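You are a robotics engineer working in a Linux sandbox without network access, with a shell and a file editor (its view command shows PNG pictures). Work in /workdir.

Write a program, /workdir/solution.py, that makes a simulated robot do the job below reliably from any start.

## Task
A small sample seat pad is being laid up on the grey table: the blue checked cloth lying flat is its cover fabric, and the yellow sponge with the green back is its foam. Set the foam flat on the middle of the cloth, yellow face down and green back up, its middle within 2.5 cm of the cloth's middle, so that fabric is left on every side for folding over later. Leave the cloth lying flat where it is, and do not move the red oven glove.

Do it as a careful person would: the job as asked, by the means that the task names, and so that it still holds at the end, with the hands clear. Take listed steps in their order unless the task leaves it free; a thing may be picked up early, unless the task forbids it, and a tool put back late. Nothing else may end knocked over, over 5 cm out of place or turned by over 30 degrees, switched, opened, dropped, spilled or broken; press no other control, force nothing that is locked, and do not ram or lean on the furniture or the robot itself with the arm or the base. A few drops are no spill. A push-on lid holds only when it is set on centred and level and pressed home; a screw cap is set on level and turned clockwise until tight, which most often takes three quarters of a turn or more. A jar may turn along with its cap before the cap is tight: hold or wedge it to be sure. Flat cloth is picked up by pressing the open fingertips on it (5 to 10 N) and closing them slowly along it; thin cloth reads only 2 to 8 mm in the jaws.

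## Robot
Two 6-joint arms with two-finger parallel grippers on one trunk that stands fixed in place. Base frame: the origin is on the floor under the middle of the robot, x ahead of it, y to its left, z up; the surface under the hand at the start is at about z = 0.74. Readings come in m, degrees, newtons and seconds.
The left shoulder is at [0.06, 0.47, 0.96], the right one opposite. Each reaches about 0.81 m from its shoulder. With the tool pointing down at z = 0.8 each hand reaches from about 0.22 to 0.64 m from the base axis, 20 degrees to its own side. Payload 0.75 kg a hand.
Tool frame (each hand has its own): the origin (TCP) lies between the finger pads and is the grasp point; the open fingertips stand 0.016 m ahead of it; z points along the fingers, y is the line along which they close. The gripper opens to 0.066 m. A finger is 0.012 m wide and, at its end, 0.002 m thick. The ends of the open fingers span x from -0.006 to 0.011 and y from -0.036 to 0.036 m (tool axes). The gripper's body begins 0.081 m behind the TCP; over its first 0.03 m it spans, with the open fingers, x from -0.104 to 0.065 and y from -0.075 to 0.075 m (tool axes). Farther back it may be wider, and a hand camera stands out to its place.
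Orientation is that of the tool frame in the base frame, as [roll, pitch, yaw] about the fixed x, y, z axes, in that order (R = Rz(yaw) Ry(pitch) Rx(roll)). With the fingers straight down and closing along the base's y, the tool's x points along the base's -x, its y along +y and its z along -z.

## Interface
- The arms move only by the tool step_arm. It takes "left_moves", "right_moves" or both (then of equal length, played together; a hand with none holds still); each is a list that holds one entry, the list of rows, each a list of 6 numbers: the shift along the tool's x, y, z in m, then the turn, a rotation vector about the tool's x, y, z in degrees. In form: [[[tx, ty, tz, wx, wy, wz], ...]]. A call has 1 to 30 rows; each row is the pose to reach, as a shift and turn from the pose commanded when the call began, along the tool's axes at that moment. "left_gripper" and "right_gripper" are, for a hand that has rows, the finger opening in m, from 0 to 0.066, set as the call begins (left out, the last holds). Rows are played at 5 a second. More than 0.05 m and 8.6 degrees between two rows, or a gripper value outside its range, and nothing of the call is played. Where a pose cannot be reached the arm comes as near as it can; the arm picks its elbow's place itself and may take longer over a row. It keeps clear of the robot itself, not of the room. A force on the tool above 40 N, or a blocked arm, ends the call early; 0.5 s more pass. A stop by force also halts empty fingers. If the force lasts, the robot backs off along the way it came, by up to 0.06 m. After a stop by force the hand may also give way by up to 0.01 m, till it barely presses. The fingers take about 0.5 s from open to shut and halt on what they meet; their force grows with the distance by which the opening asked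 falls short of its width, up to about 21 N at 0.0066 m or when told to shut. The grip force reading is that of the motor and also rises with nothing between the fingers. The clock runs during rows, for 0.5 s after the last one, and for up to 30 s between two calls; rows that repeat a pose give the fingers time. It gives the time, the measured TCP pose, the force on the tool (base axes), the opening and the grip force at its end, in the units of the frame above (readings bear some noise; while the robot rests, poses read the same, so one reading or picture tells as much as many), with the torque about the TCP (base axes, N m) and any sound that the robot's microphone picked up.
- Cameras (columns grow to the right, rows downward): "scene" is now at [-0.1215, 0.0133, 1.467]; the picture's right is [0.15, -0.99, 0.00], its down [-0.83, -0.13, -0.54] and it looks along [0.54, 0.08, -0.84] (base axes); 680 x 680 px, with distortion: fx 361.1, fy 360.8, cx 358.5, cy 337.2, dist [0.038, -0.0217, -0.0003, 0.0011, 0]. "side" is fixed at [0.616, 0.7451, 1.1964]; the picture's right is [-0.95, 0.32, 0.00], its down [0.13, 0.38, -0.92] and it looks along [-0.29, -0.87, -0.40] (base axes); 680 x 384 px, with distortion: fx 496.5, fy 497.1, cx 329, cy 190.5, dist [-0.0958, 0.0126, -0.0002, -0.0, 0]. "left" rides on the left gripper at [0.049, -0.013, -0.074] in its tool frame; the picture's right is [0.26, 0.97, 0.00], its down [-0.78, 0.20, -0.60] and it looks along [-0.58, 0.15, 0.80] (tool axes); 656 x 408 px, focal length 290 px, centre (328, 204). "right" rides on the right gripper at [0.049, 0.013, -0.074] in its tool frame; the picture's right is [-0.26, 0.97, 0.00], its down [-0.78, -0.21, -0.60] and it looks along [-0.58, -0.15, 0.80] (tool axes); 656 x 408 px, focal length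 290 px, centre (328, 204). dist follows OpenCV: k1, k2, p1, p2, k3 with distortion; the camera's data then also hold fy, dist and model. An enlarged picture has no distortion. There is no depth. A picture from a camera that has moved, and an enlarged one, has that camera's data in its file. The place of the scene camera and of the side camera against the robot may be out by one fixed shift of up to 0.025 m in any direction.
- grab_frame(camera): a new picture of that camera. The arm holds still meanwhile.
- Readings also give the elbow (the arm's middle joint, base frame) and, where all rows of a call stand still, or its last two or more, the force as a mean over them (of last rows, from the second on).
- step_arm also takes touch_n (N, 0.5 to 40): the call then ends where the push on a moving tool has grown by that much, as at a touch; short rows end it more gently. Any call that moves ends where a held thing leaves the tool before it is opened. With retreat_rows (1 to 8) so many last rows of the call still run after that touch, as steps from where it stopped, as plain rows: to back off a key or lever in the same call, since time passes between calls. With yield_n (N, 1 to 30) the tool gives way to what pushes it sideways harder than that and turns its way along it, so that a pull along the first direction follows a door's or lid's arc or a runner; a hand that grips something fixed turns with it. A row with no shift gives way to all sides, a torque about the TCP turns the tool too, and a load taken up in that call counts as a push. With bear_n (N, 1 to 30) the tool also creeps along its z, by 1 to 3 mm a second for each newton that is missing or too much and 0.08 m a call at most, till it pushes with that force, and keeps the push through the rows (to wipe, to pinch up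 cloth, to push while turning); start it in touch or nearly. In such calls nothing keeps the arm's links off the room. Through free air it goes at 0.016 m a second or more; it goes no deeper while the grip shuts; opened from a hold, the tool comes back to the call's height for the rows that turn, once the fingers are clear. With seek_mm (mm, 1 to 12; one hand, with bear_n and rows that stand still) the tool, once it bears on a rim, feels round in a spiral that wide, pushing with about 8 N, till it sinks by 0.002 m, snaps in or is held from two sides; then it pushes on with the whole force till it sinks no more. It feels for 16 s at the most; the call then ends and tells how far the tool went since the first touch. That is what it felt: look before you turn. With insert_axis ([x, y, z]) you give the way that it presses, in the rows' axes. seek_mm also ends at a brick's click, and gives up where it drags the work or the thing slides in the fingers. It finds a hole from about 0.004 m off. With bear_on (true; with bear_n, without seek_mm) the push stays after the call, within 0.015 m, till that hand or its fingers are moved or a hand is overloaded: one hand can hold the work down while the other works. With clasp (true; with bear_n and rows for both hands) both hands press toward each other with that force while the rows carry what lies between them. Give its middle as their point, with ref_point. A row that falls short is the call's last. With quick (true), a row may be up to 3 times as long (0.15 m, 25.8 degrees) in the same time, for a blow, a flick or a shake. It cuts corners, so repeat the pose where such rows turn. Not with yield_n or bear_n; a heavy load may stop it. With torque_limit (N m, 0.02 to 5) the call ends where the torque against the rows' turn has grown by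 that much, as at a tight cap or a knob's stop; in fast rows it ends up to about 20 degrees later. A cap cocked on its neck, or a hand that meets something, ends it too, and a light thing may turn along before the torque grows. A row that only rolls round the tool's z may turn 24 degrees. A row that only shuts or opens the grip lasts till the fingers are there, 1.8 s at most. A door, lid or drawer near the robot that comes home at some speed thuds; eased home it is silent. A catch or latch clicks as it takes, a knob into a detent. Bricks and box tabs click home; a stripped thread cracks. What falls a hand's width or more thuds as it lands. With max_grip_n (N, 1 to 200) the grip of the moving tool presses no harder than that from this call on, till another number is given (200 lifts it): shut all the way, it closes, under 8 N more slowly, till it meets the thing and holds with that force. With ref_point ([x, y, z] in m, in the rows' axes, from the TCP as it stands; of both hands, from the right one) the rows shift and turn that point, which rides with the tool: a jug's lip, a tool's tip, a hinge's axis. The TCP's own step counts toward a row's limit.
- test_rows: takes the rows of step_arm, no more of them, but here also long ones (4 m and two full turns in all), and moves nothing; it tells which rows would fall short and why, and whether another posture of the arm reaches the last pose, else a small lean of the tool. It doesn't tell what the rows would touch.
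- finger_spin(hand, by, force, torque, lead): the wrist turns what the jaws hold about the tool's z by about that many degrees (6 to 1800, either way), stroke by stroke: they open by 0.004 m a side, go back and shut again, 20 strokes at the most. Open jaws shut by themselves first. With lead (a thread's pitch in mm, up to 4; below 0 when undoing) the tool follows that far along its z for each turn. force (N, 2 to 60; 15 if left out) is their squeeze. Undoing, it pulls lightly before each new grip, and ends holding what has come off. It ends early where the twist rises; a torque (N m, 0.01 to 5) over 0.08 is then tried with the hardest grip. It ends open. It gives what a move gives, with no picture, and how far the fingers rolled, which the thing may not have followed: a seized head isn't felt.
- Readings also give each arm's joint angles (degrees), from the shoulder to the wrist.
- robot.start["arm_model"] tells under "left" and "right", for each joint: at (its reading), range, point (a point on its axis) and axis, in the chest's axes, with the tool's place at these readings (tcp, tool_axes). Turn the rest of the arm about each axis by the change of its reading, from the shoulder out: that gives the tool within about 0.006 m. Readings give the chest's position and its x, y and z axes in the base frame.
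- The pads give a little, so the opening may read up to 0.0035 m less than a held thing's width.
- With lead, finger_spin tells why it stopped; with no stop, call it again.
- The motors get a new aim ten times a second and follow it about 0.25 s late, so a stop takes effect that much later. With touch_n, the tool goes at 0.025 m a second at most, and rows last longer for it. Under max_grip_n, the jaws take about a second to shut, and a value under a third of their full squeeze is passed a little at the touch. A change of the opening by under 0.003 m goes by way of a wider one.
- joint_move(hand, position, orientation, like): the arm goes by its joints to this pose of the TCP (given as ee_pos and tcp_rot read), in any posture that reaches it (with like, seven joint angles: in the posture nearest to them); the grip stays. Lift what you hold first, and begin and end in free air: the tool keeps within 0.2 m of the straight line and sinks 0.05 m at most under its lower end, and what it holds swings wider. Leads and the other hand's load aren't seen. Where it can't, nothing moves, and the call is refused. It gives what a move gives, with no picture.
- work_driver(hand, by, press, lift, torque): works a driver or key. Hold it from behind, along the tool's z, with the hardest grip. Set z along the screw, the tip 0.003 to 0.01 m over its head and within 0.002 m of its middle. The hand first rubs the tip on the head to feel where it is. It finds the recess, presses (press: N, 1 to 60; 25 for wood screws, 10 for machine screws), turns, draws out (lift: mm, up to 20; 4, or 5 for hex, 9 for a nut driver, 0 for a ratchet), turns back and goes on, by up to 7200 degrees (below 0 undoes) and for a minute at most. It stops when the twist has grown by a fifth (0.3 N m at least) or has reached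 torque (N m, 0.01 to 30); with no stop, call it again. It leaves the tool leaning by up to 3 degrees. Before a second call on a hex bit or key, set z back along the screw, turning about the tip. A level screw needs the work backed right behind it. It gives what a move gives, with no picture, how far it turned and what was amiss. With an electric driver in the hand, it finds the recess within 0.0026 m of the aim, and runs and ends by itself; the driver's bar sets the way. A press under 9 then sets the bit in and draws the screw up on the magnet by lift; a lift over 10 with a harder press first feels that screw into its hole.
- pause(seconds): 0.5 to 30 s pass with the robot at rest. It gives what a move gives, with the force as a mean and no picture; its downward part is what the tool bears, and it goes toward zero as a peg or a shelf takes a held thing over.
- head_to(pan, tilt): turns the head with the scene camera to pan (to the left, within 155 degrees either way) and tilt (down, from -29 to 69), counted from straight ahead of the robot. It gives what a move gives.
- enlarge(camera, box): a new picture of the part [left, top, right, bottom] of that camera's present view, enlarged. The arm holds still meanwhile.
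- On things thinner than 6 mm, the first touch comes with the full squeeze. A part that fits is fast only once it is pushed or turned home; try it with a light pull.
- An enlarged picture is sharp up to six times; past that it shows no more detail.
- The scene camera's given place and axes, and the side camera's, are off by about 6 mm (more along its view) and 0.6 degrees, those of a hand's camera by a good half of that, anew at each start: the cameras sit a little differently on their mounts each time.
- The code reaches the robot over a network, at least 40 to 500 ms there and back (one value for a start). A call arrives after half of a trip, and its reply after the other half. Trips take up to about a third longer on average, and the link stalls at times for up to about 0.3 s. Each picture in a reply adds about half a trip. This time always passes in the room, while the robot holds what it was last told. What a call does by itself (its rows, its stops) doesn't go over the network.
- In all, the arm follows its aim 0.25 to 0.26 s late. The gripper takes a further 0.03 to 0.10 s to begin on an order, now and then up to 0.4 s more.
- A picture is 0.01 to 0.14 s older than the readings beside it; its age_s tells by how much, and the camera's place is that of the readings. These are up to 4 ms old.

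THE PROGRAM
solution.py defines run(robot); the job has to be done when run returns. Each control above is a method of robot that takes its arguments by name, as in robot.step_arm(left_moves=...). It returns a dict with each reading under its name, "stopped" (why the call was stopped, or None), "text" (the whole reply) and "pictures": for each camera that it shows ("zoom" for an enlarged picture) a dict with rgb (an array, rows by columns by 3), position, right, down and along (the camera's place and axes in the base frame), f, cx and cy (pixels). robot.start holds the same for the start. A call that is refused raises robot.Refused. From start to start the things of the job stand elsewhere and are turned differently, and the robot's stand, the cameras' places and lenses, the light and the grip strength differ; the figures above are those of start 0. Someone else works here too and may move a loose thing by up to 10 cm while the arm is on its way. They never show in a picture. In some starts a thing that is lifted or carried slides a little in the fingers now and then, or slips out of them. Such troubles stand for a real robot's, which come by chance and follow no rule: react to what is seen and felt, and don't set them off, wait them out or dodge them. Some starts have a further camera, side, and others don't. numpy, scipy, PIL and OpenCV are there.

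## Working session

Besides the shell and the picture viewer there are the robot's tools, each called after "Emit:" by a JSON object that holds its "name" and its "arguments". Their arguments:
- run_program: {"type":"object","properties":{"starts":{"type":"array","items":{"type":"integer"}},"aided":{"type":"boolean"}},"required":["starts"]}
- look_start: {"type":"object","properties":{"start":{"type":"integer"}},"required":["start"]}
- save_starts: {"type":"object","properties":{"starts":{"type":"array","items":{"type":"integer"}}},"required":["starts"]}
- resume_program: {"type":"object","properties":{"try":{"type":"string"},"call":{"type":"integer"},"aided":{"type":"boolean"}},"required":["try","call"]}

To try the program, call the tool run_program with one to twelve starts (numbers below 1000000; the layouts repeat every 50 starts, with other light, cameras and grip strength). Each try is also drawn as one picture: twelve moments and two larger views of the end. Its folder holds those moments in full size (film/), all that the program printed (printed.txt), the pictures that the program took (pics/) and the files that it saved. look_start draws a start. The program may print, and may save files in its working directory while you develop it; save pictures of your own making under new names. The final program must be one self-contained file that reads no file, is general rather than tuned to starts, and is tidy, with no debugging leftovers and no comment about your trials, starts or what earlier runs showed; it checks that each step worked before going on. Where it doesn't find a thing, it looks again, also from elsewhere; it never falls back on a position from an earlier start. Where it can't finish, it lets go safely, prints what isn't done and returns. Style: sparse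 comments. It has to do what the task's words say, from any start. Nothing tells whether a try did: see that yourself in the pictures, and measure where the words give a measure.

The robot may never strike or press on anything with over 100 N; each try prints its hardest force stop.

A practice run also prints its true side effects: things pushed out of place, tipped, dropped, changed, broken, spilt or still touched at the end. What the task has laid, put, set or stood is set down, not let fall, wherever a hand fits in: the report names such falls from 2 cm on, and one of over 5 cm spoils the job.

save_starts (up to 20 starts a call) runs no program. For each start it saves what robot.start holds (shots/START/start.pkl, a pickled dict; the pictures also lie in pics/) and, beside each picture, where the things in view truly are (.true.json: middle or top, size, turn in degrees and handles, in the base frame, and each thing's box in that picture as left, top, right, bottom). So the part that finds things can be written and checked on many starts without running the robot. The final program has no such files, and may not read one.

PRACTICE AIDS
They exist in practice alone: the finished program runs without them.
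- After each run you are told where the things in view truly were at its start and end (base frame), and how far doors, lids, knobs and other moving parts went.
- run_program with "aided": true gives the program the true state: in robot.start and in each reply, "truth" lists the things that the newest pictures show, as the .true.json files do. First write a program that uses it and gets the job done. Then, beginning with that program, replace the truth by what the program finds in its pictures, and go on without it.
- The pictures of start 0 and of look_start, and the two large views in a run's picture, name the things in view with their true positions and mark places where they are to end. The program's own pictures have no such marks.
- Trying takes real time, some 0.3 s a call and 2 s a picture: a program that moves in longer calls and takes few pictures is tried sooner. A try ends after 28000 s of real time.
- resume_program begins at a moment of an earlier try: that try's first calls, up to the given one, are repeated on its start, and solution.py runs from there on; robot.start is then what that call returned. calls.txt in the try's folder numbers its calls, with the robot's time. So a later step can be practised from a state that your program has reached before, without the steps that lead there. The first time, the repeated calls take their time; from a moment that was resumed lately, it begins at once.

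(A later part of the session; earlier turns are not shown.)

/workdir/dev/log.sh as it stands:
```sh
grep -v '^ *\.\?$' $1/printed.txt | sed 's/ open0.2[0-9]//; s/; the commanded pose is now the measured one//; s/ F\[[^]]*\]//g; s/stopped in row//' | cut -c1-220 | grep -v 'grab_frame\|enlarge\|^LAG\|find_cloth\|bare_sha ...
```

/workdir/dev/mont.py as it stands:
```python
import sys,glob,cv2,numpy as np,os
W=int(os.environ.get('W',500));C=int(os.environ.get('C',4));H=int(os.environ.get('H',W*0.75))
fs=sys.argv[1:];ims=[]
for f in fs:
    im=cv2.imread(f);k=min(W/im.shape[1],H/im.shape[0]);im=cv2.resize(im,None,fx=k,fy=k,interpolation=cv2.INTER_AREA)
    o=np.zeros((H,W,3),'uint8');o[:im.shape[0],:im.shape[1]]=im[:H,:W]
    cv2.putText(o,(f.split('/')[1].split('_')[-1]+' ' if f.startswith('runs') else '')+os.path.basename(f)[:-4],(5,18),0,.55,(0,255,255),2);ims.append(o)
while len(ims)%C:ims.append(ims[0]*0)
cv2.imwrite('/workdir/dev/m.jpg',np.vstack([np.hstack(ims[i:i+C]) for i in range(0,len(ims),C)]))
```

View /workdir/dev/m.jpg

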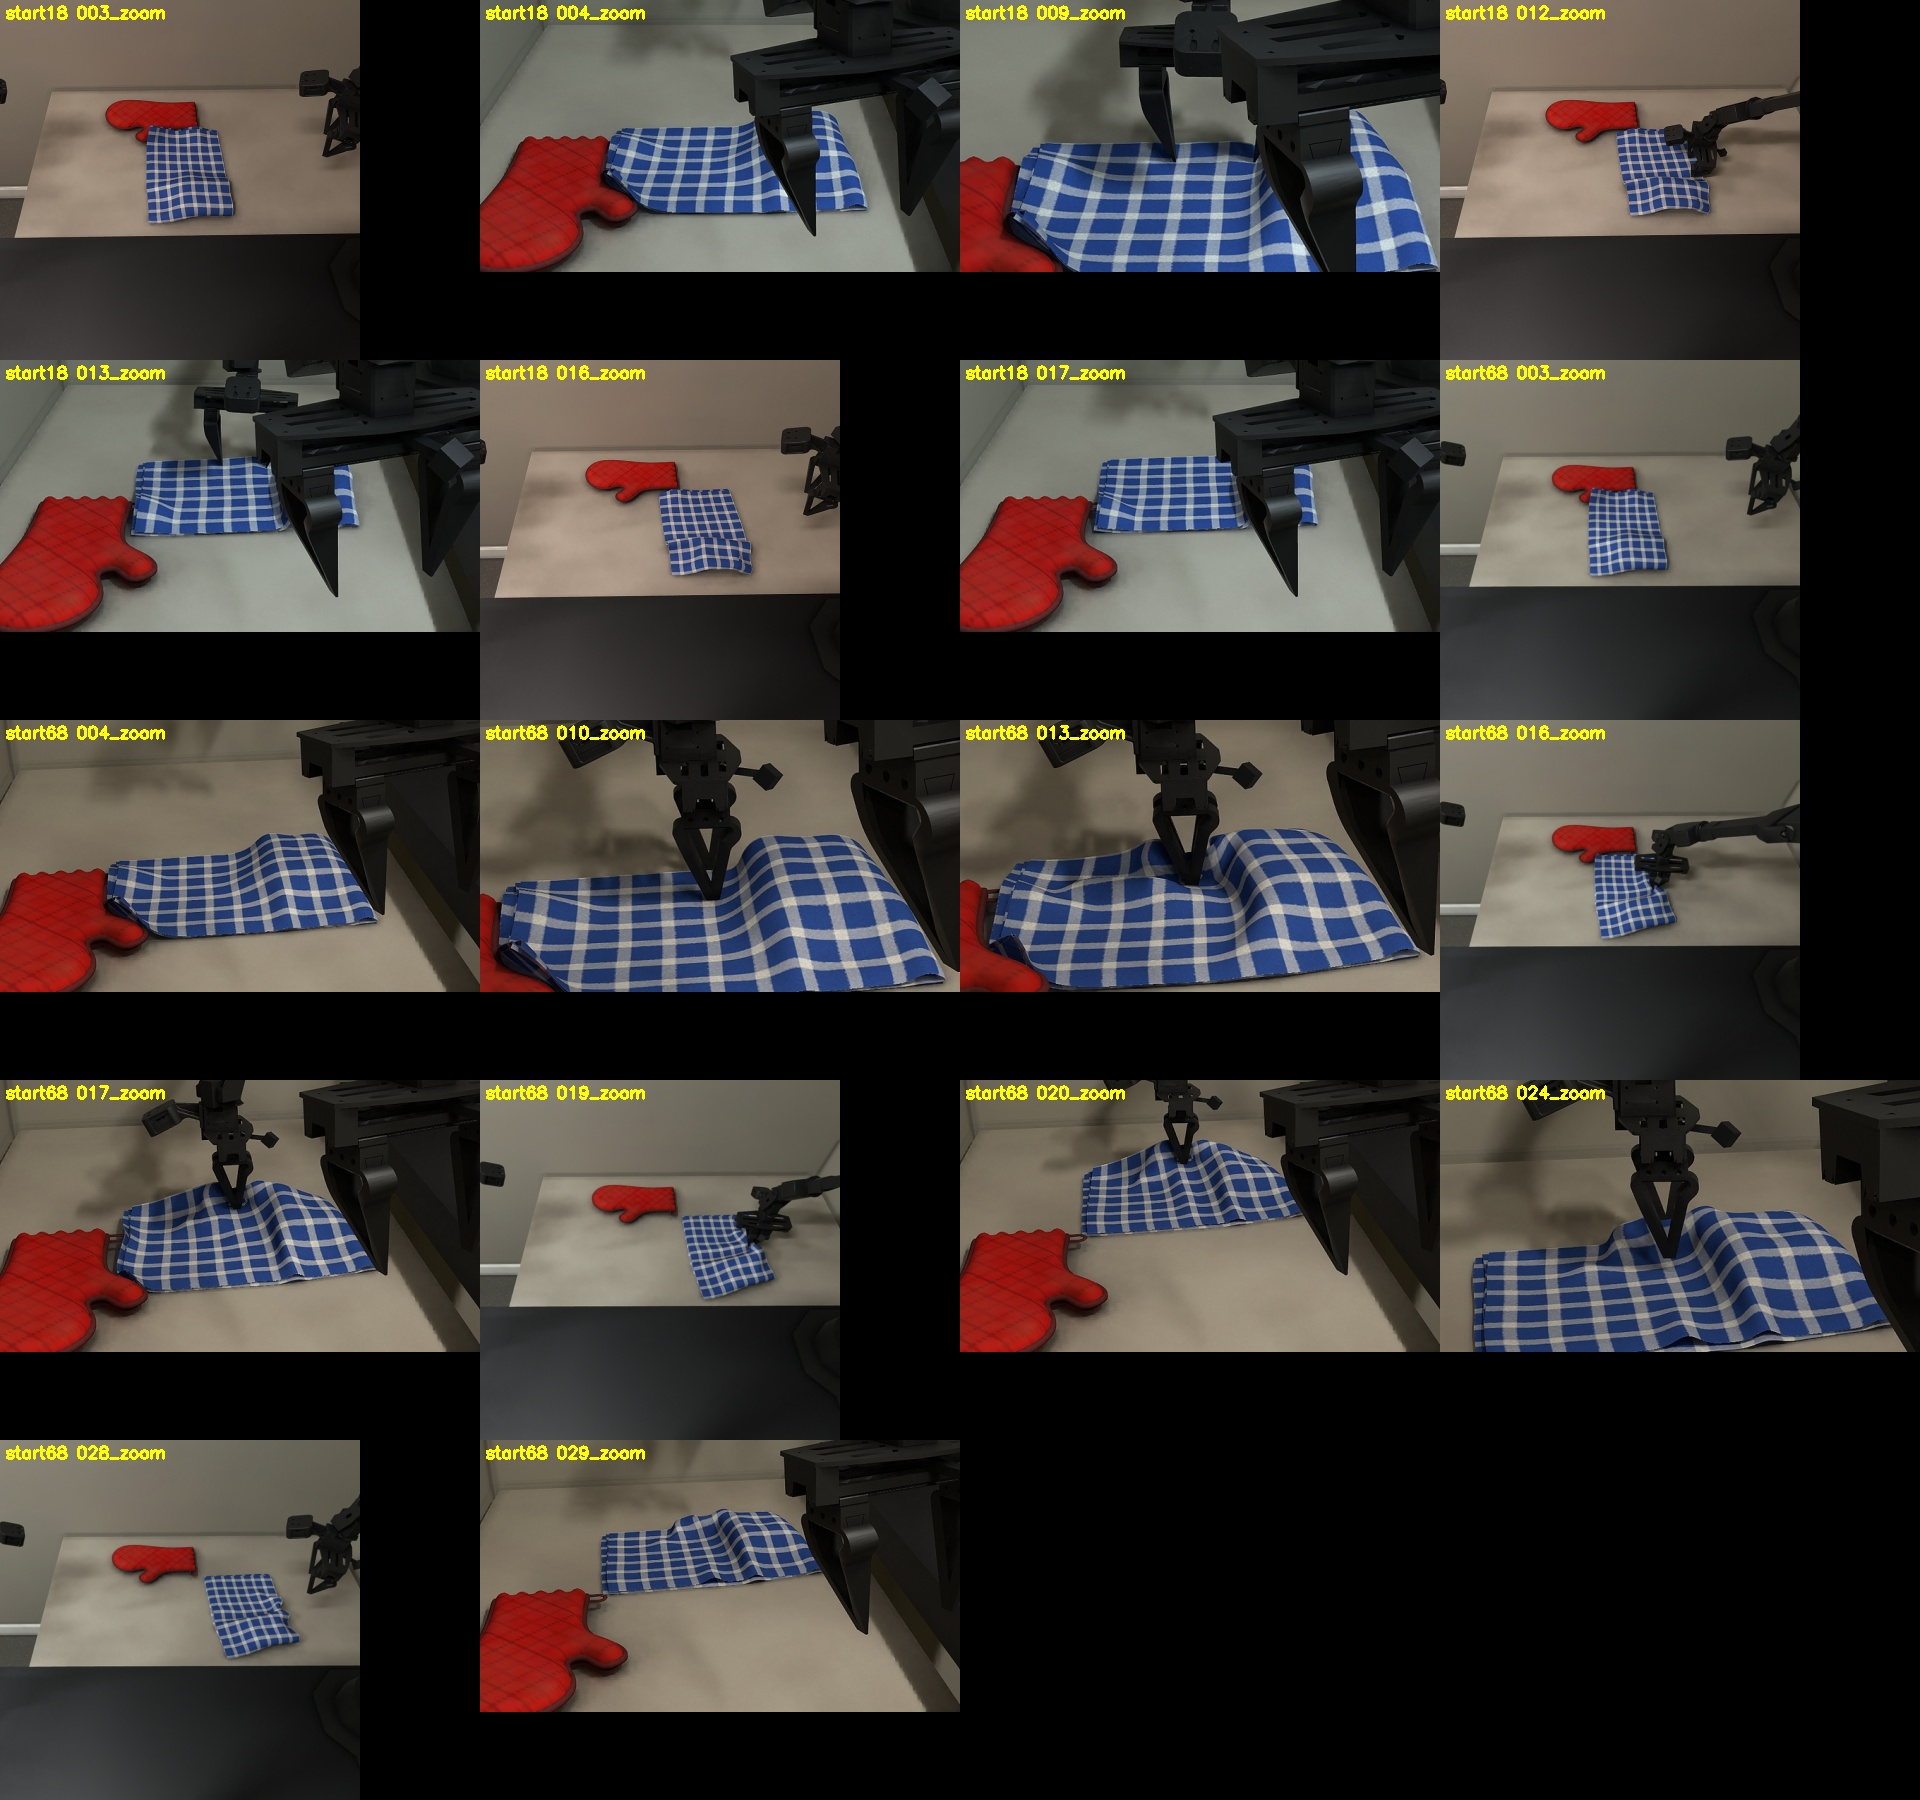

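```bash
cd /workdir; W=640 H=400 C=3 python3 dev/mont.py runs/014_start82/pics/0{03,04,16,17,20,21,25,27,33,37,38}_zoom.png runs/014_start82/pics/013_right.png; grep RES runs/014_start82/printed.txt | cut -c1-200
```

```text
RES start  C[0.415, -0.052, 0.755] top0.79 open0.24 [[0.58, -0.161, 0.742], [0.578, -0.157, 0.744], [0.572, -0.159, 0.747], [0.567, -0.158, 0.748]]
RES pinch 0.0083 28.6
RES up0.04  | S[0.36, -0.049, 0.761] yaw92 top0.782 C[0.42, -0.054, 0.76] top0.823 open0.2 [[0.56, -0.171, 0.741], [0.558, -0.166, 0.743], [0.548, -0.169, 0.744], [0.539, -0.169, 0.746]]
RES up0.11  | S[0.396, -0.049, 0.784] yaw86 top0.812 C[0.449, -0.053, 0.777] top0.867 open0.16 [[0.56, -0.171, 0.741], [0.558, -0.166, 0.743], [0.547, -0.169, 0.744], [0.539, -0.169, 0.746]]
RES up0.22  | S[0.466, -0.049, 0.772] yaw79 top0.797 C[0.492, -0.056, 0.769] top0.847 open0.11 [[0.56, -0.171, 0.741], [0.558, -0.166, 0.743], [0.547, -0.169, 0.744], [0.539, -0.169, 0.746]]
RES end  | S[0.351, -0.051, 0.762] yaw92 top0.788 C[0.408, -0.054, 0.757] top0.798 open0.21 [[0.551, -0.17, 0.741], [0.548, -0.167, 0.743], [0.538, -0.168, 0.744], [0.519, -0.168, 0.746]]
```

View /workdir/dev/m.jpg

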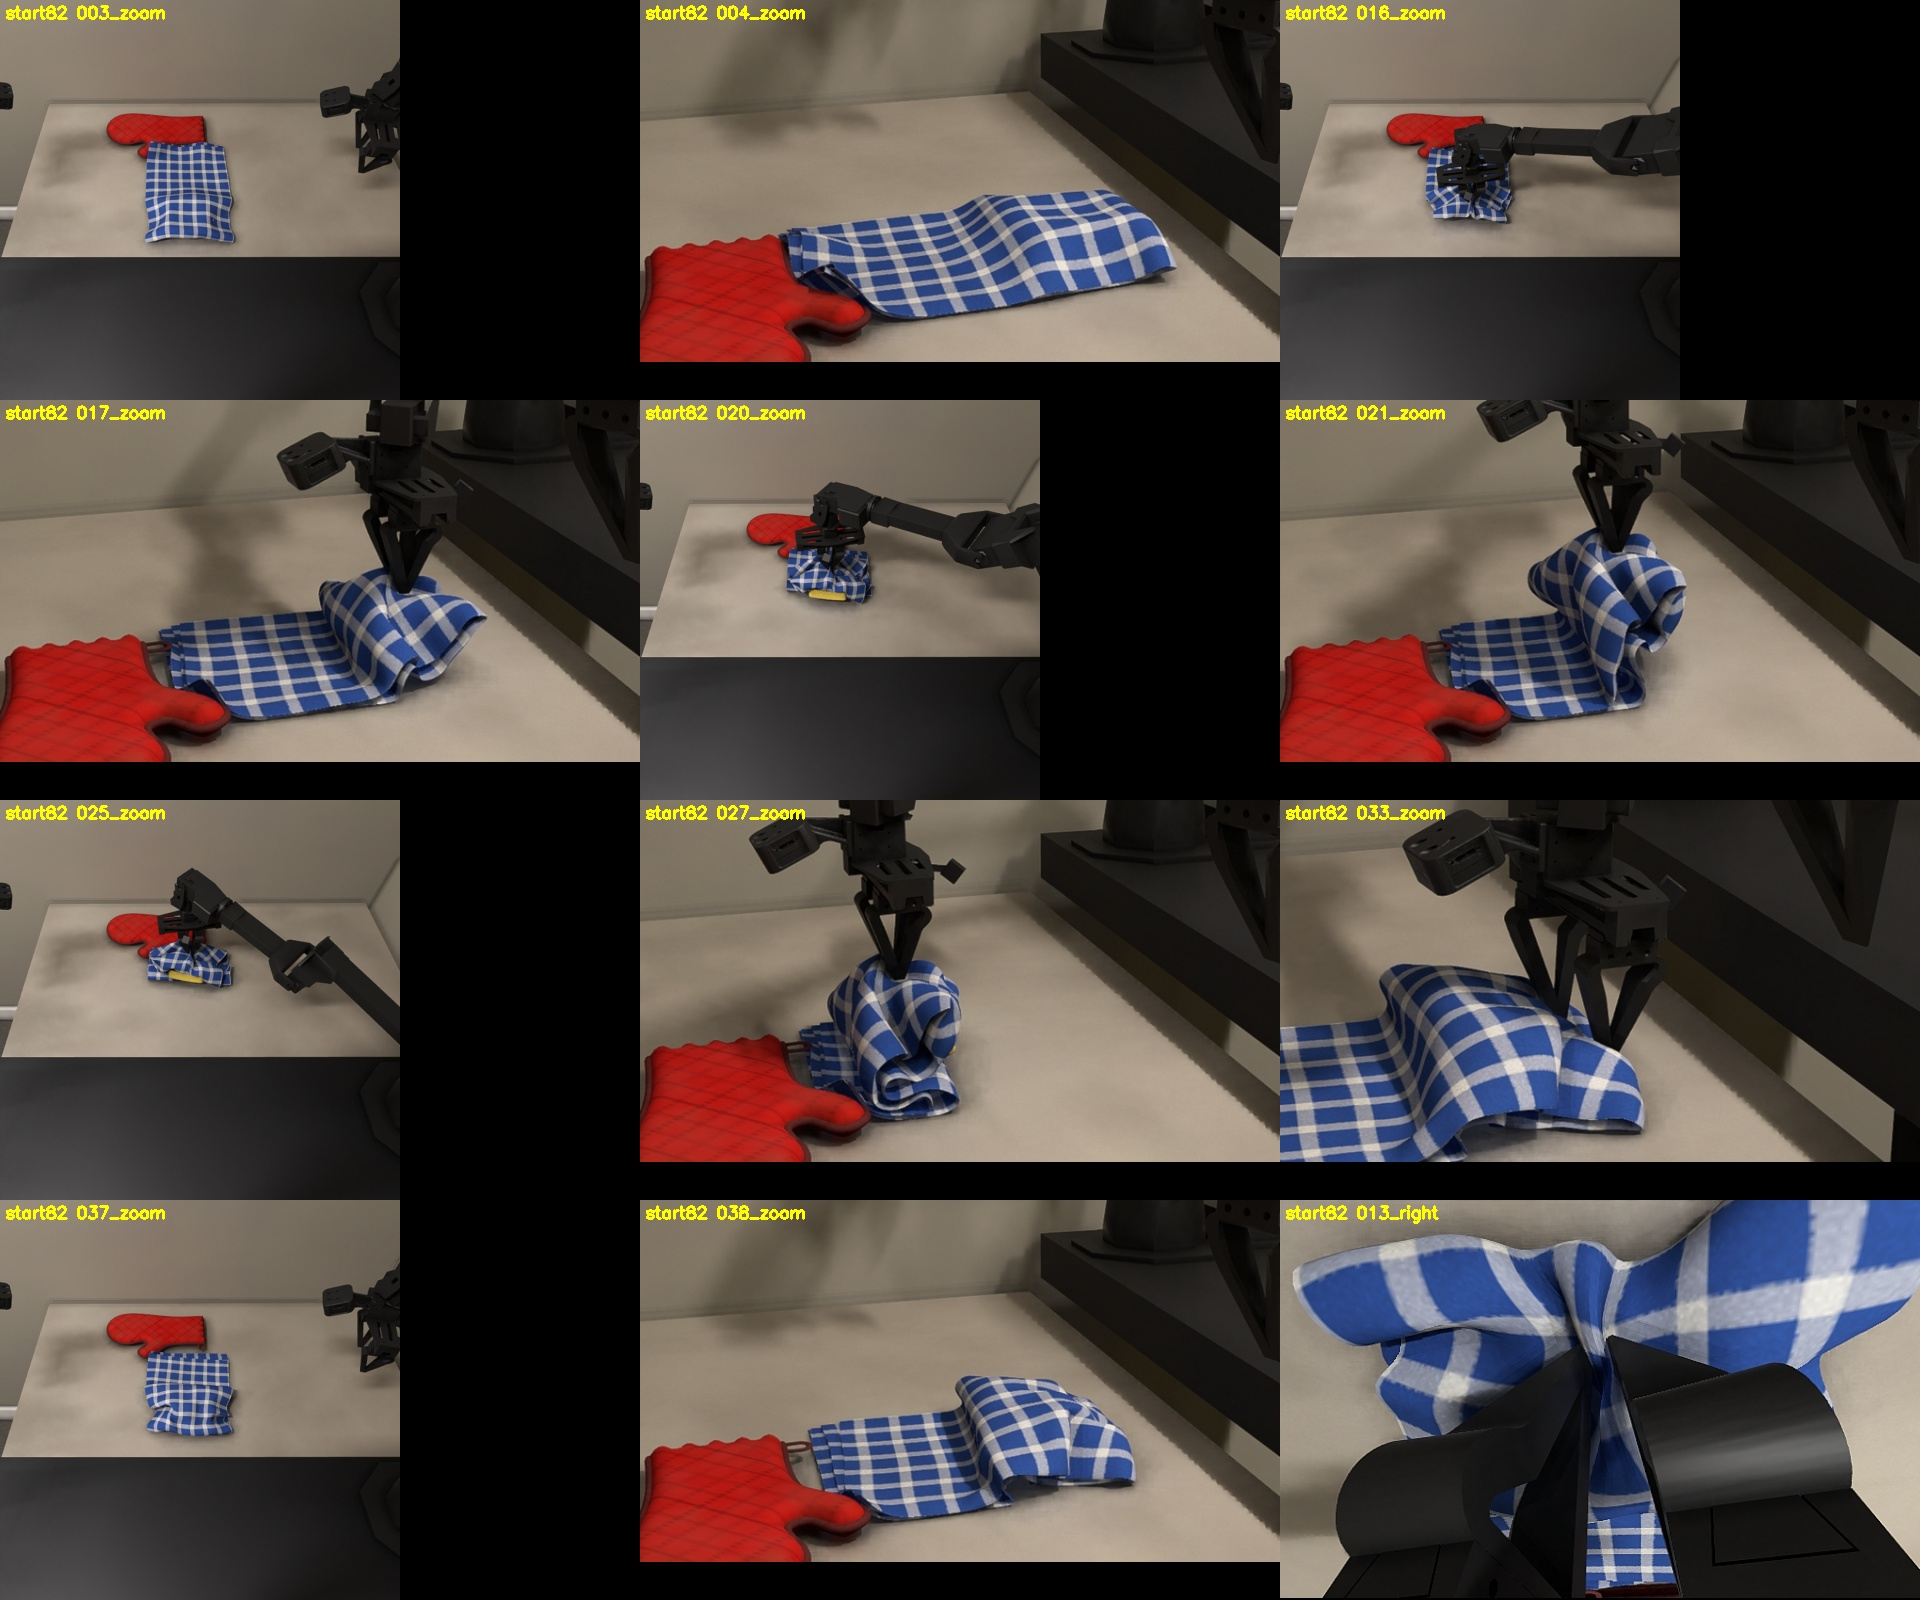

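```bash
cd /workdir; ls runs/014_start14/pics/*.png runs/014_start8/pics/*.png runs/014_start2/pics/*.png | tr '\n' ' '; W=480 H=300 C=4 python3 dev/mont.py $(ls runs/014_start14/pics/*.png | grep -v 000_); sh dev/log.sh runs/014_start14 | tail -40
```

```text
runs/014_start14/pics/000_left.png runs/014_start14/pics/000_right.png runs/014_start14/pics/000_scene.png runs/014_start14/pics/000_side.png runs/014_start14/pics/003_zoom.png runs/014_start14/pics/004_zoom.png runs/014_start14/pics/009_zoom.png runs/014_start14/pics/012_left.png runs/014_start14/pics/014_left.png runs/014_start14/pics/018_zoom.png runs/014_start14/pics/019_left.png runs/014_start14/pics/021_left.png runs/014_start14/pics/022_zoom.png runs/014_start14/pics/023_zoom.png runs/014_start14/pics/026_left.png runs/014_start14/pics/027_zoom.png runs/014_start14/pics/028_zoom.png runs/014_start14/pics/030_left.png runs/014_start14/pics/031_zoom.png runs/014_start14/pics/032_zoom.png runs/014_start14/pics/035_zoom.png runs/014_start14/pics/040_zoom.png runs/014_start14/pics/041_zoom.png runs/014_start2/pics/000_left.png runs/014_start2/pics/000_right.png runs/014_start2/pics/000_scene.png runs/014_start2/pics/000_side.png runs/014_start2/pics/003_zoom.png runs/014_start2/pics/004_zoom.png runs/014_start2/pics/009_zoom.png runs/014_start2/pics/012_zoom.png runs/014_start2/pics/013_zoom.png runs/014_start2/pics/016_zoom.png runs/014_start2/pics/017_zoom.png runs/014_start8/pics/000_left.png runs/014_start8/pics/000_right.png runs/014_start8/pics/000_scene.png runs/014_start8/pics/000_side.png runs/014_start8/pics/003_zoom.png runs/014_start8/pics/004_zoom.png runs/014_start8/pics/009_zoom.png runs/014_start8/pics/012_left.png runs/014_start8/pics/014_left.png runs/014_start8/pics/018_zoom.png runs/014_start8/pics/019_left.png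 runs/014_start8/pics/021_zoom.png runs/014_start8/pics/024_zoom.png runs/014_start8/pics/029_zoom.png runs/014_start8/pics/030_zoom.png RES start  | S[0.314, 0.132, 0.76] yaw91 top0.781 C[0.466, 0.002, 0.748] top0.79 [[0.633, -0.106, 0.741], [0.631, -0.102, 0.746], [0.625, -0.105, 0.751], [0.62, -0.105, 0.752]]
  #5 t8.0 r n11 p[0.353,-0.0434,0.8492] r[-179.8,-1.2,-90.1] w0.0658 g0.0 | S[0.314,0.132,0.76] yaw91 top0.781 C[0.466,0.002,0.748] top0.79 
     move err mm [ 3.1 -6.8 -6.8]
  #6 t9.8 r n6 p[0.3496,-0.0341,0.7713] r[179.6,-0.2,-89.8] w0.0658 g0.0 | S[0.314,0.132,0.76] yaw91 top0.781 C[0.466,0.002,0.748] top0.79 
     move err mm [-0.3  2.5 -0.7]
  #7 t12.9 r n12 p[0.3513,-0.0302,0.7642] r[-179.8,0.8,-89.4] w0.0658 g0.0 | S[0.313,0.132,0.759] yaw92 top0.779 C[0.465,0.002,0.748] top0.79 
>> pick (Job Grip <[0.317  0.1292] yaw89.9 top0.7720> list)
  #9 t15.1 l n7 p[0.2716,0.1993,0.85] r[179.2,13.1,135.1] w0.0663 g0.2 | S[0.313,0.132,0.759] yaw92 top0.779 C[0.465,0.002,0.748] top0.79 
     move err mm [ 0.1  9.3 -6.8]
  = camera_shift [0.0003 0.0003 0.0013]
  = fit_foam (<[0.3232 0.1351] yaw93.2 top0.7772> rv[-1.  -4.9  0. ])
     pad at [0.0688 0.0493] height 0.0660
  #11 t17.1 l n4 p[0.2916,0.1727,0.8165] r[-178.5,13.8,138.2] w0.0663 g0.0 | S[0.313,0.132,0.759] yaw92 top0.779 C[0.465,0.002,0.748] top0.79 
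     move err mm [ 2.3 -7.2  4.5]
  = fit_foam (<[0.3208 0.136 ] yaw93.6 top0.7760> rv[-1.7 -4.5  0. ])
     pad at [0.04   0.0283] height 0.0336
  #13 t19.3 l n6 p[0.3012,0.1667,0.7707] r[-178.5,11.7,139.0] w0.0663 g0.1 | S[0.313,0.132,0.757] yaw93 top0.774 C[0.465,0.002,0.748] top0.79 
     move err mm [-0.4 -0.5 -0.2]
  #14 t21.3 l n3 p[0.3042,0.1653,0.7715] r[-178.6,12.1,139.1] w0.0145 g13.5 | S[0.318,0.132,0.758] yaw93 top0.776 C[0.465,0.002,0.748] top0.79 
  = holds True
  = pick <[0.3208 0.136 ] yaw93.6 top0.7760>
  #17 t23.4 l n5 p[0.3005,0.1818,0.7748] r[-178.1,12.4,138.5] w0.0149 g13.6 | S[0.314,0.145,0.759] yaw94 top0.778 C[0.464,0.003,0.748] top0.79 
     move err mm [-1.1 -5.4  3.9]
  = holds True
RES pull0.02 13.6  | S[0.314, 0.145, 0.759] yaw94 top0.778 C[0.463, 0.003, 0.748] top0.79 [[0.629, -0.107, 0.741], [0.627, -0.103, 0.745], [0.621, -0.106, 0.75], [0.616, -0.106, 0.751]]
  #21 t26.4 l n6 p[0.302,0.2047,0.7726] r[-178.2,12.3,138.8] w0.009 g11.0 | S[0.316,0.153,0.757] yaw82 top0.775 C[0.461,0.006,0.747] top0.792 
     move err mm [ 0.4 -2.5  1.7]
  = holds True
RES pull0.04 11.0  | S[0.316, 0.153, 0.757] yaw82 top0.775 C[0.461, 0.006, 0.747] top0.792 [[0.625, -0.108, 0.745], [0.623, -0.103, 0.748], [0.617, -0.105, 0.751], [0.612, -0.104, 0.752]]
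  #25 t28.9 l n9 p[0.2985,0.2283,0.7681] r[-178.7,10.9,139.5] w0.0074 g0.1 | S[0.313,0.137,0.758] yaw91 top0.775 C[0.461,0.006,0.747] top0.792  6 (left hand): the held thing left the tool
     move err mm [ -3.1 -18.9  -2.8]
  = holds False
RES pull0.08 0.1  | S[0.313, 0.137, 0.758] yaw91 top0.775 C[0.461, 0.006, 0.747] top0.792 [[0.625, -0.108, 0.746], [0.623, -0.103, 0.748], [0.616, -0.105, 0.751], [0.611, -0.104, 0.751]]
  #29 t31.6 l n3 p[0.2984,0.2281,0.7682] r[-178.7,10.9,139.5] w0.0662 g0.2 | S[0.313,0.137,0.758] yaw91 top0.775 C[0.461,0.006,0.747] top0.792 
  #31 t33.4 l n5 p[0.2983,0.2269,0.8587] r[-178.6,11.1,139.5] w0.0662 g0.0 | S[0.313,0.137,0.758] yaw91 top0.775 C[0.461,0.006,0.747] top0.792 
     move err mm [-0.1 -1.2 -1.3]
  #32 t35.1 r n5 p[0.3512,-0.0252,0.8644] r[-179.3,1.8,-89.7] w0.066 g0.0 | S[0.313,0.137,0.758] yaw91 top0.775 C[0.461,0.006,0.747] top0.792 
     move err mm [2.  1.  4.4]
  #33 t37.9 l n11 p[0.3306,0.3789,0.9782] r[-176.7,-2.0,109.8] w0.0662 g0.0 r n11 p[0.3262,-0.3798,0.9827] r[-179.8,1.4,-110.1] w0.066 g0.0 | S[0.313,0.137,0.758] yaw91 top0.775 C[0.461,0.006,0.747] top0.792 
RES end  | S[0.313, 0.137, 0.758] yaw91 top0.775 C[0.461, 0.006, 0.747] top0.792 [[0.625, -0.108, 0.746], [0.623, -0.103, 0.748], [0.616, -0.105, 0.751], [0.611, -0.104, 0.751]]
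```

View /workdir/dev/m.jpg

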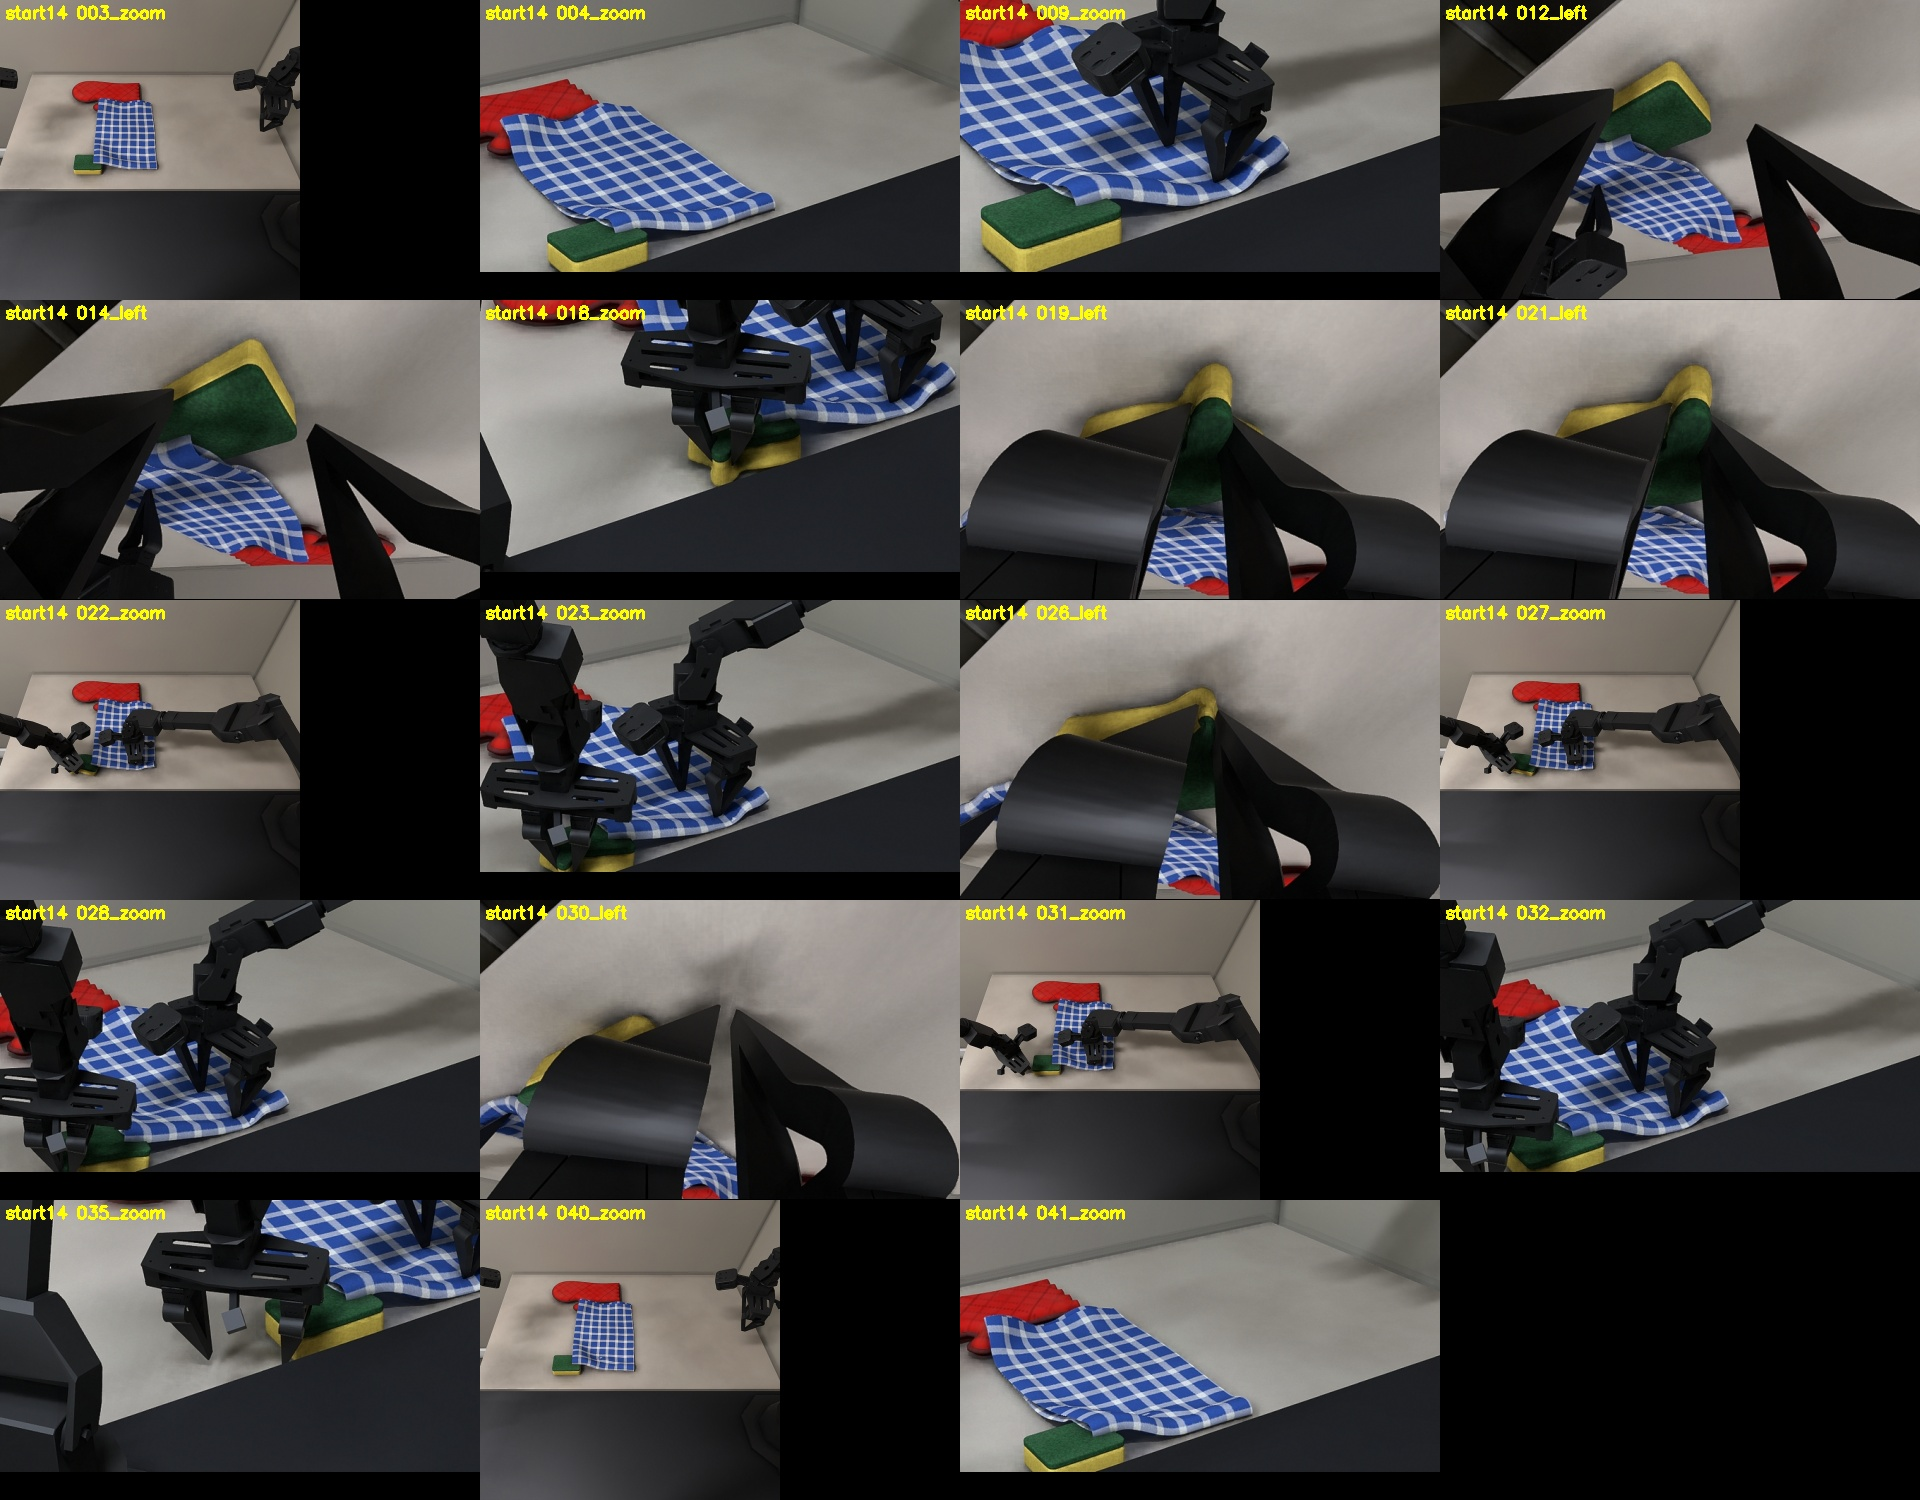

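```bash
cd /workdir; W=640 H=400 C=3 python3 dev/mont.py $(ls runs/014_start2/pics/*.png | grep -v 000_) runs/014_start8/pics/0{04_zoom,12_left,14_left,19_left,30_zoom}.png; cat dev/ov.txt | head -60; cat dev/hard.py
```

```text
0 ['scene', 'right', 'left', 'side'] [8.8, 57.1] [0.3503, 0.0486, 0.9798] [0.4311, -0.3395, 0.9691] [-0.0002, 0.0001, 0.96]
     {'name': 'sponge', 'centre': [0.299, 0.03, 0.756], 'corners': [[0.269, 0.075, 0.743], [0.269, -0.015, 0.743], [0.329, -0.015, 0.743], [0.329, 0.075, 0.769]], 'top_z': 0.772}
     {'name': 'staff table', 'top': [0.43, -0.225, 0.74], 'size': [1.0, 0.56], 'yaw': 90.0}
     {'name': 'tea towel', 'centre': [0.37, -0.152, 0.743], 'corners': [[0.204, -0.034, 0.741], [0.206, -0.262, 0.742], [0.537, -0.266, 0.741], [0.532, -0.035, 0.741]], 'top_z': 0.756, 'lies_open': 0.26}
     {'name': 'oven glove', 'centre': [0.568, 0.08, 0.754], 'size': [0.292, 0.18, 0.028], 'yaw': 90.0, 'tilt': 0, 'foot_top_z': [0.74, 0.768]}
1 ['scene', 'right', 'left', 'side'] [-15.5, 67.2] [0.3685, 0.197, 0.9643] [0.2838, -0.0581, 0.9598] [-0.0, -0.0001, 0.96]
     {'name': 'sponge', 'centre': [0.411, 0.243, 0.756], 'corners': [[0.381, 0.288, 0.743], [0.381, 0.198, 0.743], [0.441, 0.198, 0.743], [0.441, 0.288, 0.769]], 'top_z': 0.772}
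     {'name': 'staff table', 'top': [0.43, -0.175, 0.74], 'size': [1.0, 0.56], 'yaw': 90.0}
     {'name': 'tea towel', 'centre': [0.37, -0.102, 0.743], 'corners': [[0.204, 0.016, 0.741], [0.206, -0.212, 0.742], [0.537, -0.216, 0.741], [0.532, 0.016, 0.741]], 'top_z': 0.756, 'lies_open': 0.26}
     {'name': 'oven glove', 'centre': [0.568, 0.125, 0.754], 'size': [0.292, 0.18, 0.028], 'yaw': 90.0, 'tilt': 0, 'foot_top_z': [0.74, 0.768]}
2 ['scene', 'right', 'left', 'side'] [-10.7, 64.4] [0.3336, 0.1196, 1.0241] [0.3822, -0.1695, 0.9725] [0.0001, -0.0001, 0.9598]
     {'name': 'sponge', 'centre': [0.298, 0.003, 0.756], 'corners': [[0.268, 0.048, 0.743], [0.268, -0.042, 0.743], [0.328, -0.042, 0.769], [0.328, 0.048, 0.769]], 'top_z': 0.772}
     {'name': 'staff table', 'top': [0.48, -0.125, 0.74], 'size': [1.0, 0.56], 'yaw': 90.0}
     {'name': 'tea towel', 'centre': [0.418, -0.051, 0.751], 'corners': [[0.259, 0.063, 0.773], [0.254, -0.155, 0.741], [0.585, -0.161, 0.741], [0.559, 0.053, 0.784]], 'top_z': 0.785, 'lies_open': 0.25}
     {'name': 'oven glove', 'centre': [0.618, 0.064, 0.754], 'size': [0.292, 0.18, 0.028], 'yaw': 90.0, 'tilt': 0, 'foot_top_z': [0.74, 0.768]}
3 ['scene', 'right', 'left', 'side'] [-13.9, 64.9] [0.412, 0.4209, 0.9629] [0.2878, -0.0285, 0.9968] [-0.0001, -0.0, 0.9599]
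     {'name': 'sponge', 'centre': [0.345, 0.314, 0.756], 'corners': [[0.315, 0.359, 0.743], [0.315, 0.269, 0.743], [0.375, 0.269, 0.743], [0.375, 0.359, 0.769]], 'top_z': 0.772}
     {'name': 'staff table', 'top': [0.43, -0.125, 0.74], 'size': [1.0, 0.56], 'yaw': 90.0}
     {'name': 'tea towel', 'centre': [0.37, -0.052, 0.743], 'corners': [[0.204, 0.066, 0.741], [0.206, -0.162, 0.742], [0.537, -0.166, 0.741], [0.532, 0.066, 0.741]], 'top_z': 0.756, 'lies_open': 0.26}
     {'name': 'oven glove', 'centre': [0.535, 0.229, 0.754], 'size': [0.292, 0.18, 0.028], 'yaw': 90.0, 'tilt': 0, 'foot_top_z': [0.74, 0.768]}
4 ['scene', 'right', 'left', 'side'] [-10.0, 50.3] [0.3411, 0.242, 0.9835] [0.2868, -0.0389, 0.9481] [0.0, 0.0, 0.9601]
     {'name': 'sponge', 'centre': [0.392, 0.197, 0.756], 'corners': [[0.362, 0.242, 0.743], [0.362, 0.152, 0.743], [0.422, 0.152, 0.743], [0.422, 0.242, 0.769]], 'top_z': 0.772}
     {'name': 'staff table', 'top': [0.48, -0.125, 0.74], 'size': [1.0, 0.56], 'yaw': 90.0}
     {'name': 'tea towel', 'centre': [0.42, -0.052, 0.743], 'corners': [[0.254, 0.066, 0.741], [0.256, -0.162, 0.742], [0.587, -0.166, 0.741], [0.582, 0.065, 0.741]], 'top_z': 0.756, 'lies_open': 0.26}
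     {'name': 'oven glove', 'centre': [0.618, 0.288, 0.754], 'size': [0.292, 0.18, 0.028], 'yaw': 90.0, 'tilt': 0, 'foot_top_z': [0.74, 0.768]}
5 ['scene', 'right', 'left', 'side'] [-14.1, 63.3] [0.3238, 0.1441, 1.0408] [0.3191, -0.154, 1.0403] [0.0, -0.0001, 0.96]
     {'name': 'sponge', 'centre': [0.297, 0.104, 0.756], 'corners': [[0.267, 0.149, 0.743], [0.267, 0.059, 0.743], [0.327, 0.059, 0.743], [0.327, 0.149, 0.769]], 'top_z': 0.772}
     {'name': 'staff table', 'top': [0.53, -0.175, 0.74], 'size': [1.0, 0.56], 'yaw': 90.0}
     {'name': 'tea towel', 'centre': [0.47, -0.102, 0.743], 'corners': [[0.304, 0.016, 0.741], [0.306, -0.212, 0.742], [0.637, -0.216, 0.741], [0.632, 0.015, 0.741]], 'top_z': 0.756, 'lies_open': 0.26}
     {'name': 'oven glove', 'centre': [0.514, 0.179, 0.754], 'size': [0.292, 0.18, 0.028], 'yaw': 90.0, 'tilt': 0, 'foot_top_z': [0.74, 0.768]}
6 ['scene', 'right', 'left', 'side'] [-18.4, 63.5] [0.4089, 0.0867, 0.9507] [0.3721, -0.2553, 1.0526] [0.0, -0.0001, 0.96]
     {'name': 'sponge', 'centre': [0.326, 0.012, 0.756], 'corners': [[0.296, 0.057, 0.743], [0.296, -0.033, 0.769], [0.356, -0.033, 0.768], [0.356, 0.057, 0.769]], 'top_z': 0.772}
     {'name': 'staff table', 'top': [0.43, -0.175, 0.74], 'size': [1.0, 0.56], 'yaw': 90.0}
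     {'name': 'oven glove', 'centre': [0.568, 0.126, 0.754], 'size': [0.292, 0.18, 0.028], 'yaw': 90.0, 'tilt': 0, 'foot_top_z': [0.74, 0.768]}
     {'name': 'tea towel', 'centre': [0.37, -0.099, 0.748], 'corners': [[0.219, 0.022, 0.741], [0.205, -0.206, 0.741], [0.536, -0.211, 0.741], [0.526, 0.015, 0.758]], 'top_z': 0.782, 'lies_open': 0.25}
7 ['scene', 'right', 'left', 'side'] [-19.5, 68.8] [0.4028, 0.1113, 0.9533] [0.3642, -0.2058, 1.0327] [-0.0002, 0.0001, 0.96]
     {'name': 'sponge', 'centre': [0.313, 0.003, 0.756], 'corners': [[0.283, 0.048, 0.743], [0.283, -0.042, 0.743], [0.343, -0.042, 0.768], [0.343, 0.048, 0.769]], 'top_z': 0.772}
     {'name': 'staff table', 'top': [0.48, -0.175, 0.74], 'size': [1.0, 0.56], 'yaw': 90.0}
     {'name': 'tea towel', 'centre': [0.418, -0.1, 0.748], 'corners': [[0.261, 0.015, 0.773], [0.254, -0.207, 0.741], [0.584, -0.212, 0.741], [0.579, 0.012, 0.741]], 'top_z': 0.783, 'lies_open': 0.25}
     {'name': 'oven glove', 'centre': [0.618, 0.097, 0.754], 'size': [0.292, 0.18, 0.028], 'yaw': 90.0, 'tilt': 0, 'foot_top_z': [0.74, 0.768]}
8 ['scene', 'right', 'left', 'side'] [-18.6, 61.5] [0.3326, 0.1213, 1.025] [0.3296, -0.1297, 1.0287] [-0.0, -0.0, 0.9601]
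     {'name': 'sponge', 'centre': [0.435, 0.046, 0.761], 'corners': [[0.405, 0.091, 0.753], [0.407, 0.0, 0.768], [0.465, 0.0, 0.768], [0.465, 0.092, 0.753]], 'top_z': 0.781}
     {'name': 'staff table', 'top': [0.48, -0.175, 0.74], 'size': [1.0, 0.56], 'yaw': 90.0}
     {'name': 'tea towel', 'centre': [0.42, -0.094, 0.747], 'corners': [[0.261, 0.026, 0.741], [0.254, -0.202, 0.743], [0.585, -0.211, 0.741], [0.571, 0.026, 0.76]], 'top_z': 0.786, 'lies_open': 0.25}
     {'name': 'oven glove', 'centre': [0.618, 0.135, 0.754], 'size': [0.292, 0.18, 0.028], 'yaw': 90.0, 'tilt': 0, 'foot_top_z': [0.74, 0.768]}
9 ['scene', 'right', 'left', 'side'] [-4.3, 52.6] [0.3727, 0.1902, 0.992] [0.3377, -0.1045, 1.018] [-0.0, -0.0, 0.9601]
     {'name': 'sponge', 'centre': [0.32, 0.162, 0.756], 'corners': [[0.29, 0.207, 0.743], [0.29, 0.117, 0.743], [0.35, 0.117, 0.743], [0.35, 0.207, 0.769]], 'top_z': 0.772}
     {'name': 'staff table', 'top': [0.48, -0.225, 0.74], 'size': [1.0, 0.56], 'yaw': 90.0}
     {'name': 'tea towel', 'centre': [0.42, -0.152, 0.743], 'corners': [[0.254, -0.034, 0.741], [0.256, -0.262, 0.742], [0.587, -0.266, 0.741], [0.582, -0.035, 0.741]], 'top_z': 0.756, 'lies_open': 0.26}
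     {'name': 'oven glove', 'centre': [0.674, 0.129, 0.754], 'size': [0.292, 0.18, 0.028], 'yaw': 90.0, 'tilt': 0, 'foot_top_z': [0.74, 0.768]}
10 ['scene', 'right', 'left', 'side'] [-20.4, 68.8] [0.2848, 0.0559, 1.0515] [0.4091, -0.2538, 0.9773] [-0.0, 0.0, 0.9599]
     {'name': 'sponge', 'centre': [0.404, -0.01, 0.756], 'corners': [[0.374, 0.035, 0.743], [0.374, -0.055, 0.768], [0.434, -0.055, 0.769], [0.434, 0.035, 0.743]], 'top_z': 0.772}
     {'name': 'staff table', 'top': [0.43, -0.175, 0.74], 'size': [1.0, 0.56], 'yaw': 90.0}
     {'name': 'tea towel', 'centre': [0.371, -0.099, 0.749], 'corners': [[0.213, 0.021, 0.741], [0.208, -0.207, 0.742], [0.538, -0.208, 0.741], [0.519, 0.013, 0.747]], 'top_z': 0.781, 'lies_open': 0.25}
     {'name': 'oven glove', 'centre': [0.568, 0.059, 0.754], 'size': [0.292, 0.18, 0.028], 'yaw': 90.0, 'tilt': 0, 'foot_top_z': [0.74, 0.768]}
11 ['scene', 'right', 'left', 'side'] [-17.8, 68.3] [0.3562, 0.2185, 0.9891] [0.3962, -0.132, 0.9728] [0.0001, 0.0, 0.96]
     {'name': 'sponge', 'centre': [0.31, 0.154, 0.756], 'corners': [[0.28, 0.199, 0.743], [0.28, 0.109, 0.743], [0.34, 0.109, 0.743], [0.34, 0.199, 0.769]], 'top_z': 0.772}
     {'name': 'staff table', 'top': [0.43, -0.175, 0.74], 'size': [1.0, 0.56], 'yaw': 90.0}
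     {'name': 'tea towel', 'centre': [0.373, -0.1, 0.744], 'corners': [[0.209, 0.019, 0.742], [0.208, -0.209, 0.742], [0.539, -0.213, 0.741], [0.529, 0.015, 0.767]], 'top_z': 0.77, 'lies_open': 0.26}
     {'name': 'oven glove', 'centre': [0.568, 0.051, 0.754], 'size': [0.292, 0.18, 0.028], 'yaw': 90.0, 'tilt': 0, 'foot_top_z': [0.74, 0.768]}
import pickle,json,glob,sys,numpy as np,cv2
ss=[int(a) for a in sys.argv[1:]]
rows=[]
for s in ss:
    d=pickle.load(open(f'shots/{s}/start.pkl','rb'))
    r=[]
    for c in ['scene','side']:
        t=json.load(open(f'shots/{s}/pics/000_{c}.true.json'))
        b=[x for x in t['things'] if x['name']=='tea towel'][0]['box']
        cx,cy=(b[0]+b[2])/2,(b[1]+b[3])/2;w=max(b[2]-b[0],b[3]-b[1])*1.4
        k=400/w
        M=np.array([[k,0,200-k*cx],[0,k,200-k*cy]])
        r.append(cv2.warpAffine(d['pictures'][c]['rgb'][:,:,::-1],M,(400,400),flags=cv2.INTER_CUBIC))
    for c in ['left','right']:
        r.append(cv2.resize(d['pictures'][c]['rgb'][:,:,::-1],(600,400)))
    for c in d['pictures']:
        t=json.load(open(f'shots/{s}/pics/000_{c}.true.json'))
        print(s,c,[x['centre'] for x in t['things'] if x['name']=='sponge'],d['pictures'][c]['position'])
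    im=np.hstack(r);cv2.putText(im,str(s),(10,30),0,1,(0,255,255),2);rows.append(im)
cv2.imwrite('dev/hard.jpg',np.vstack(rows))
```

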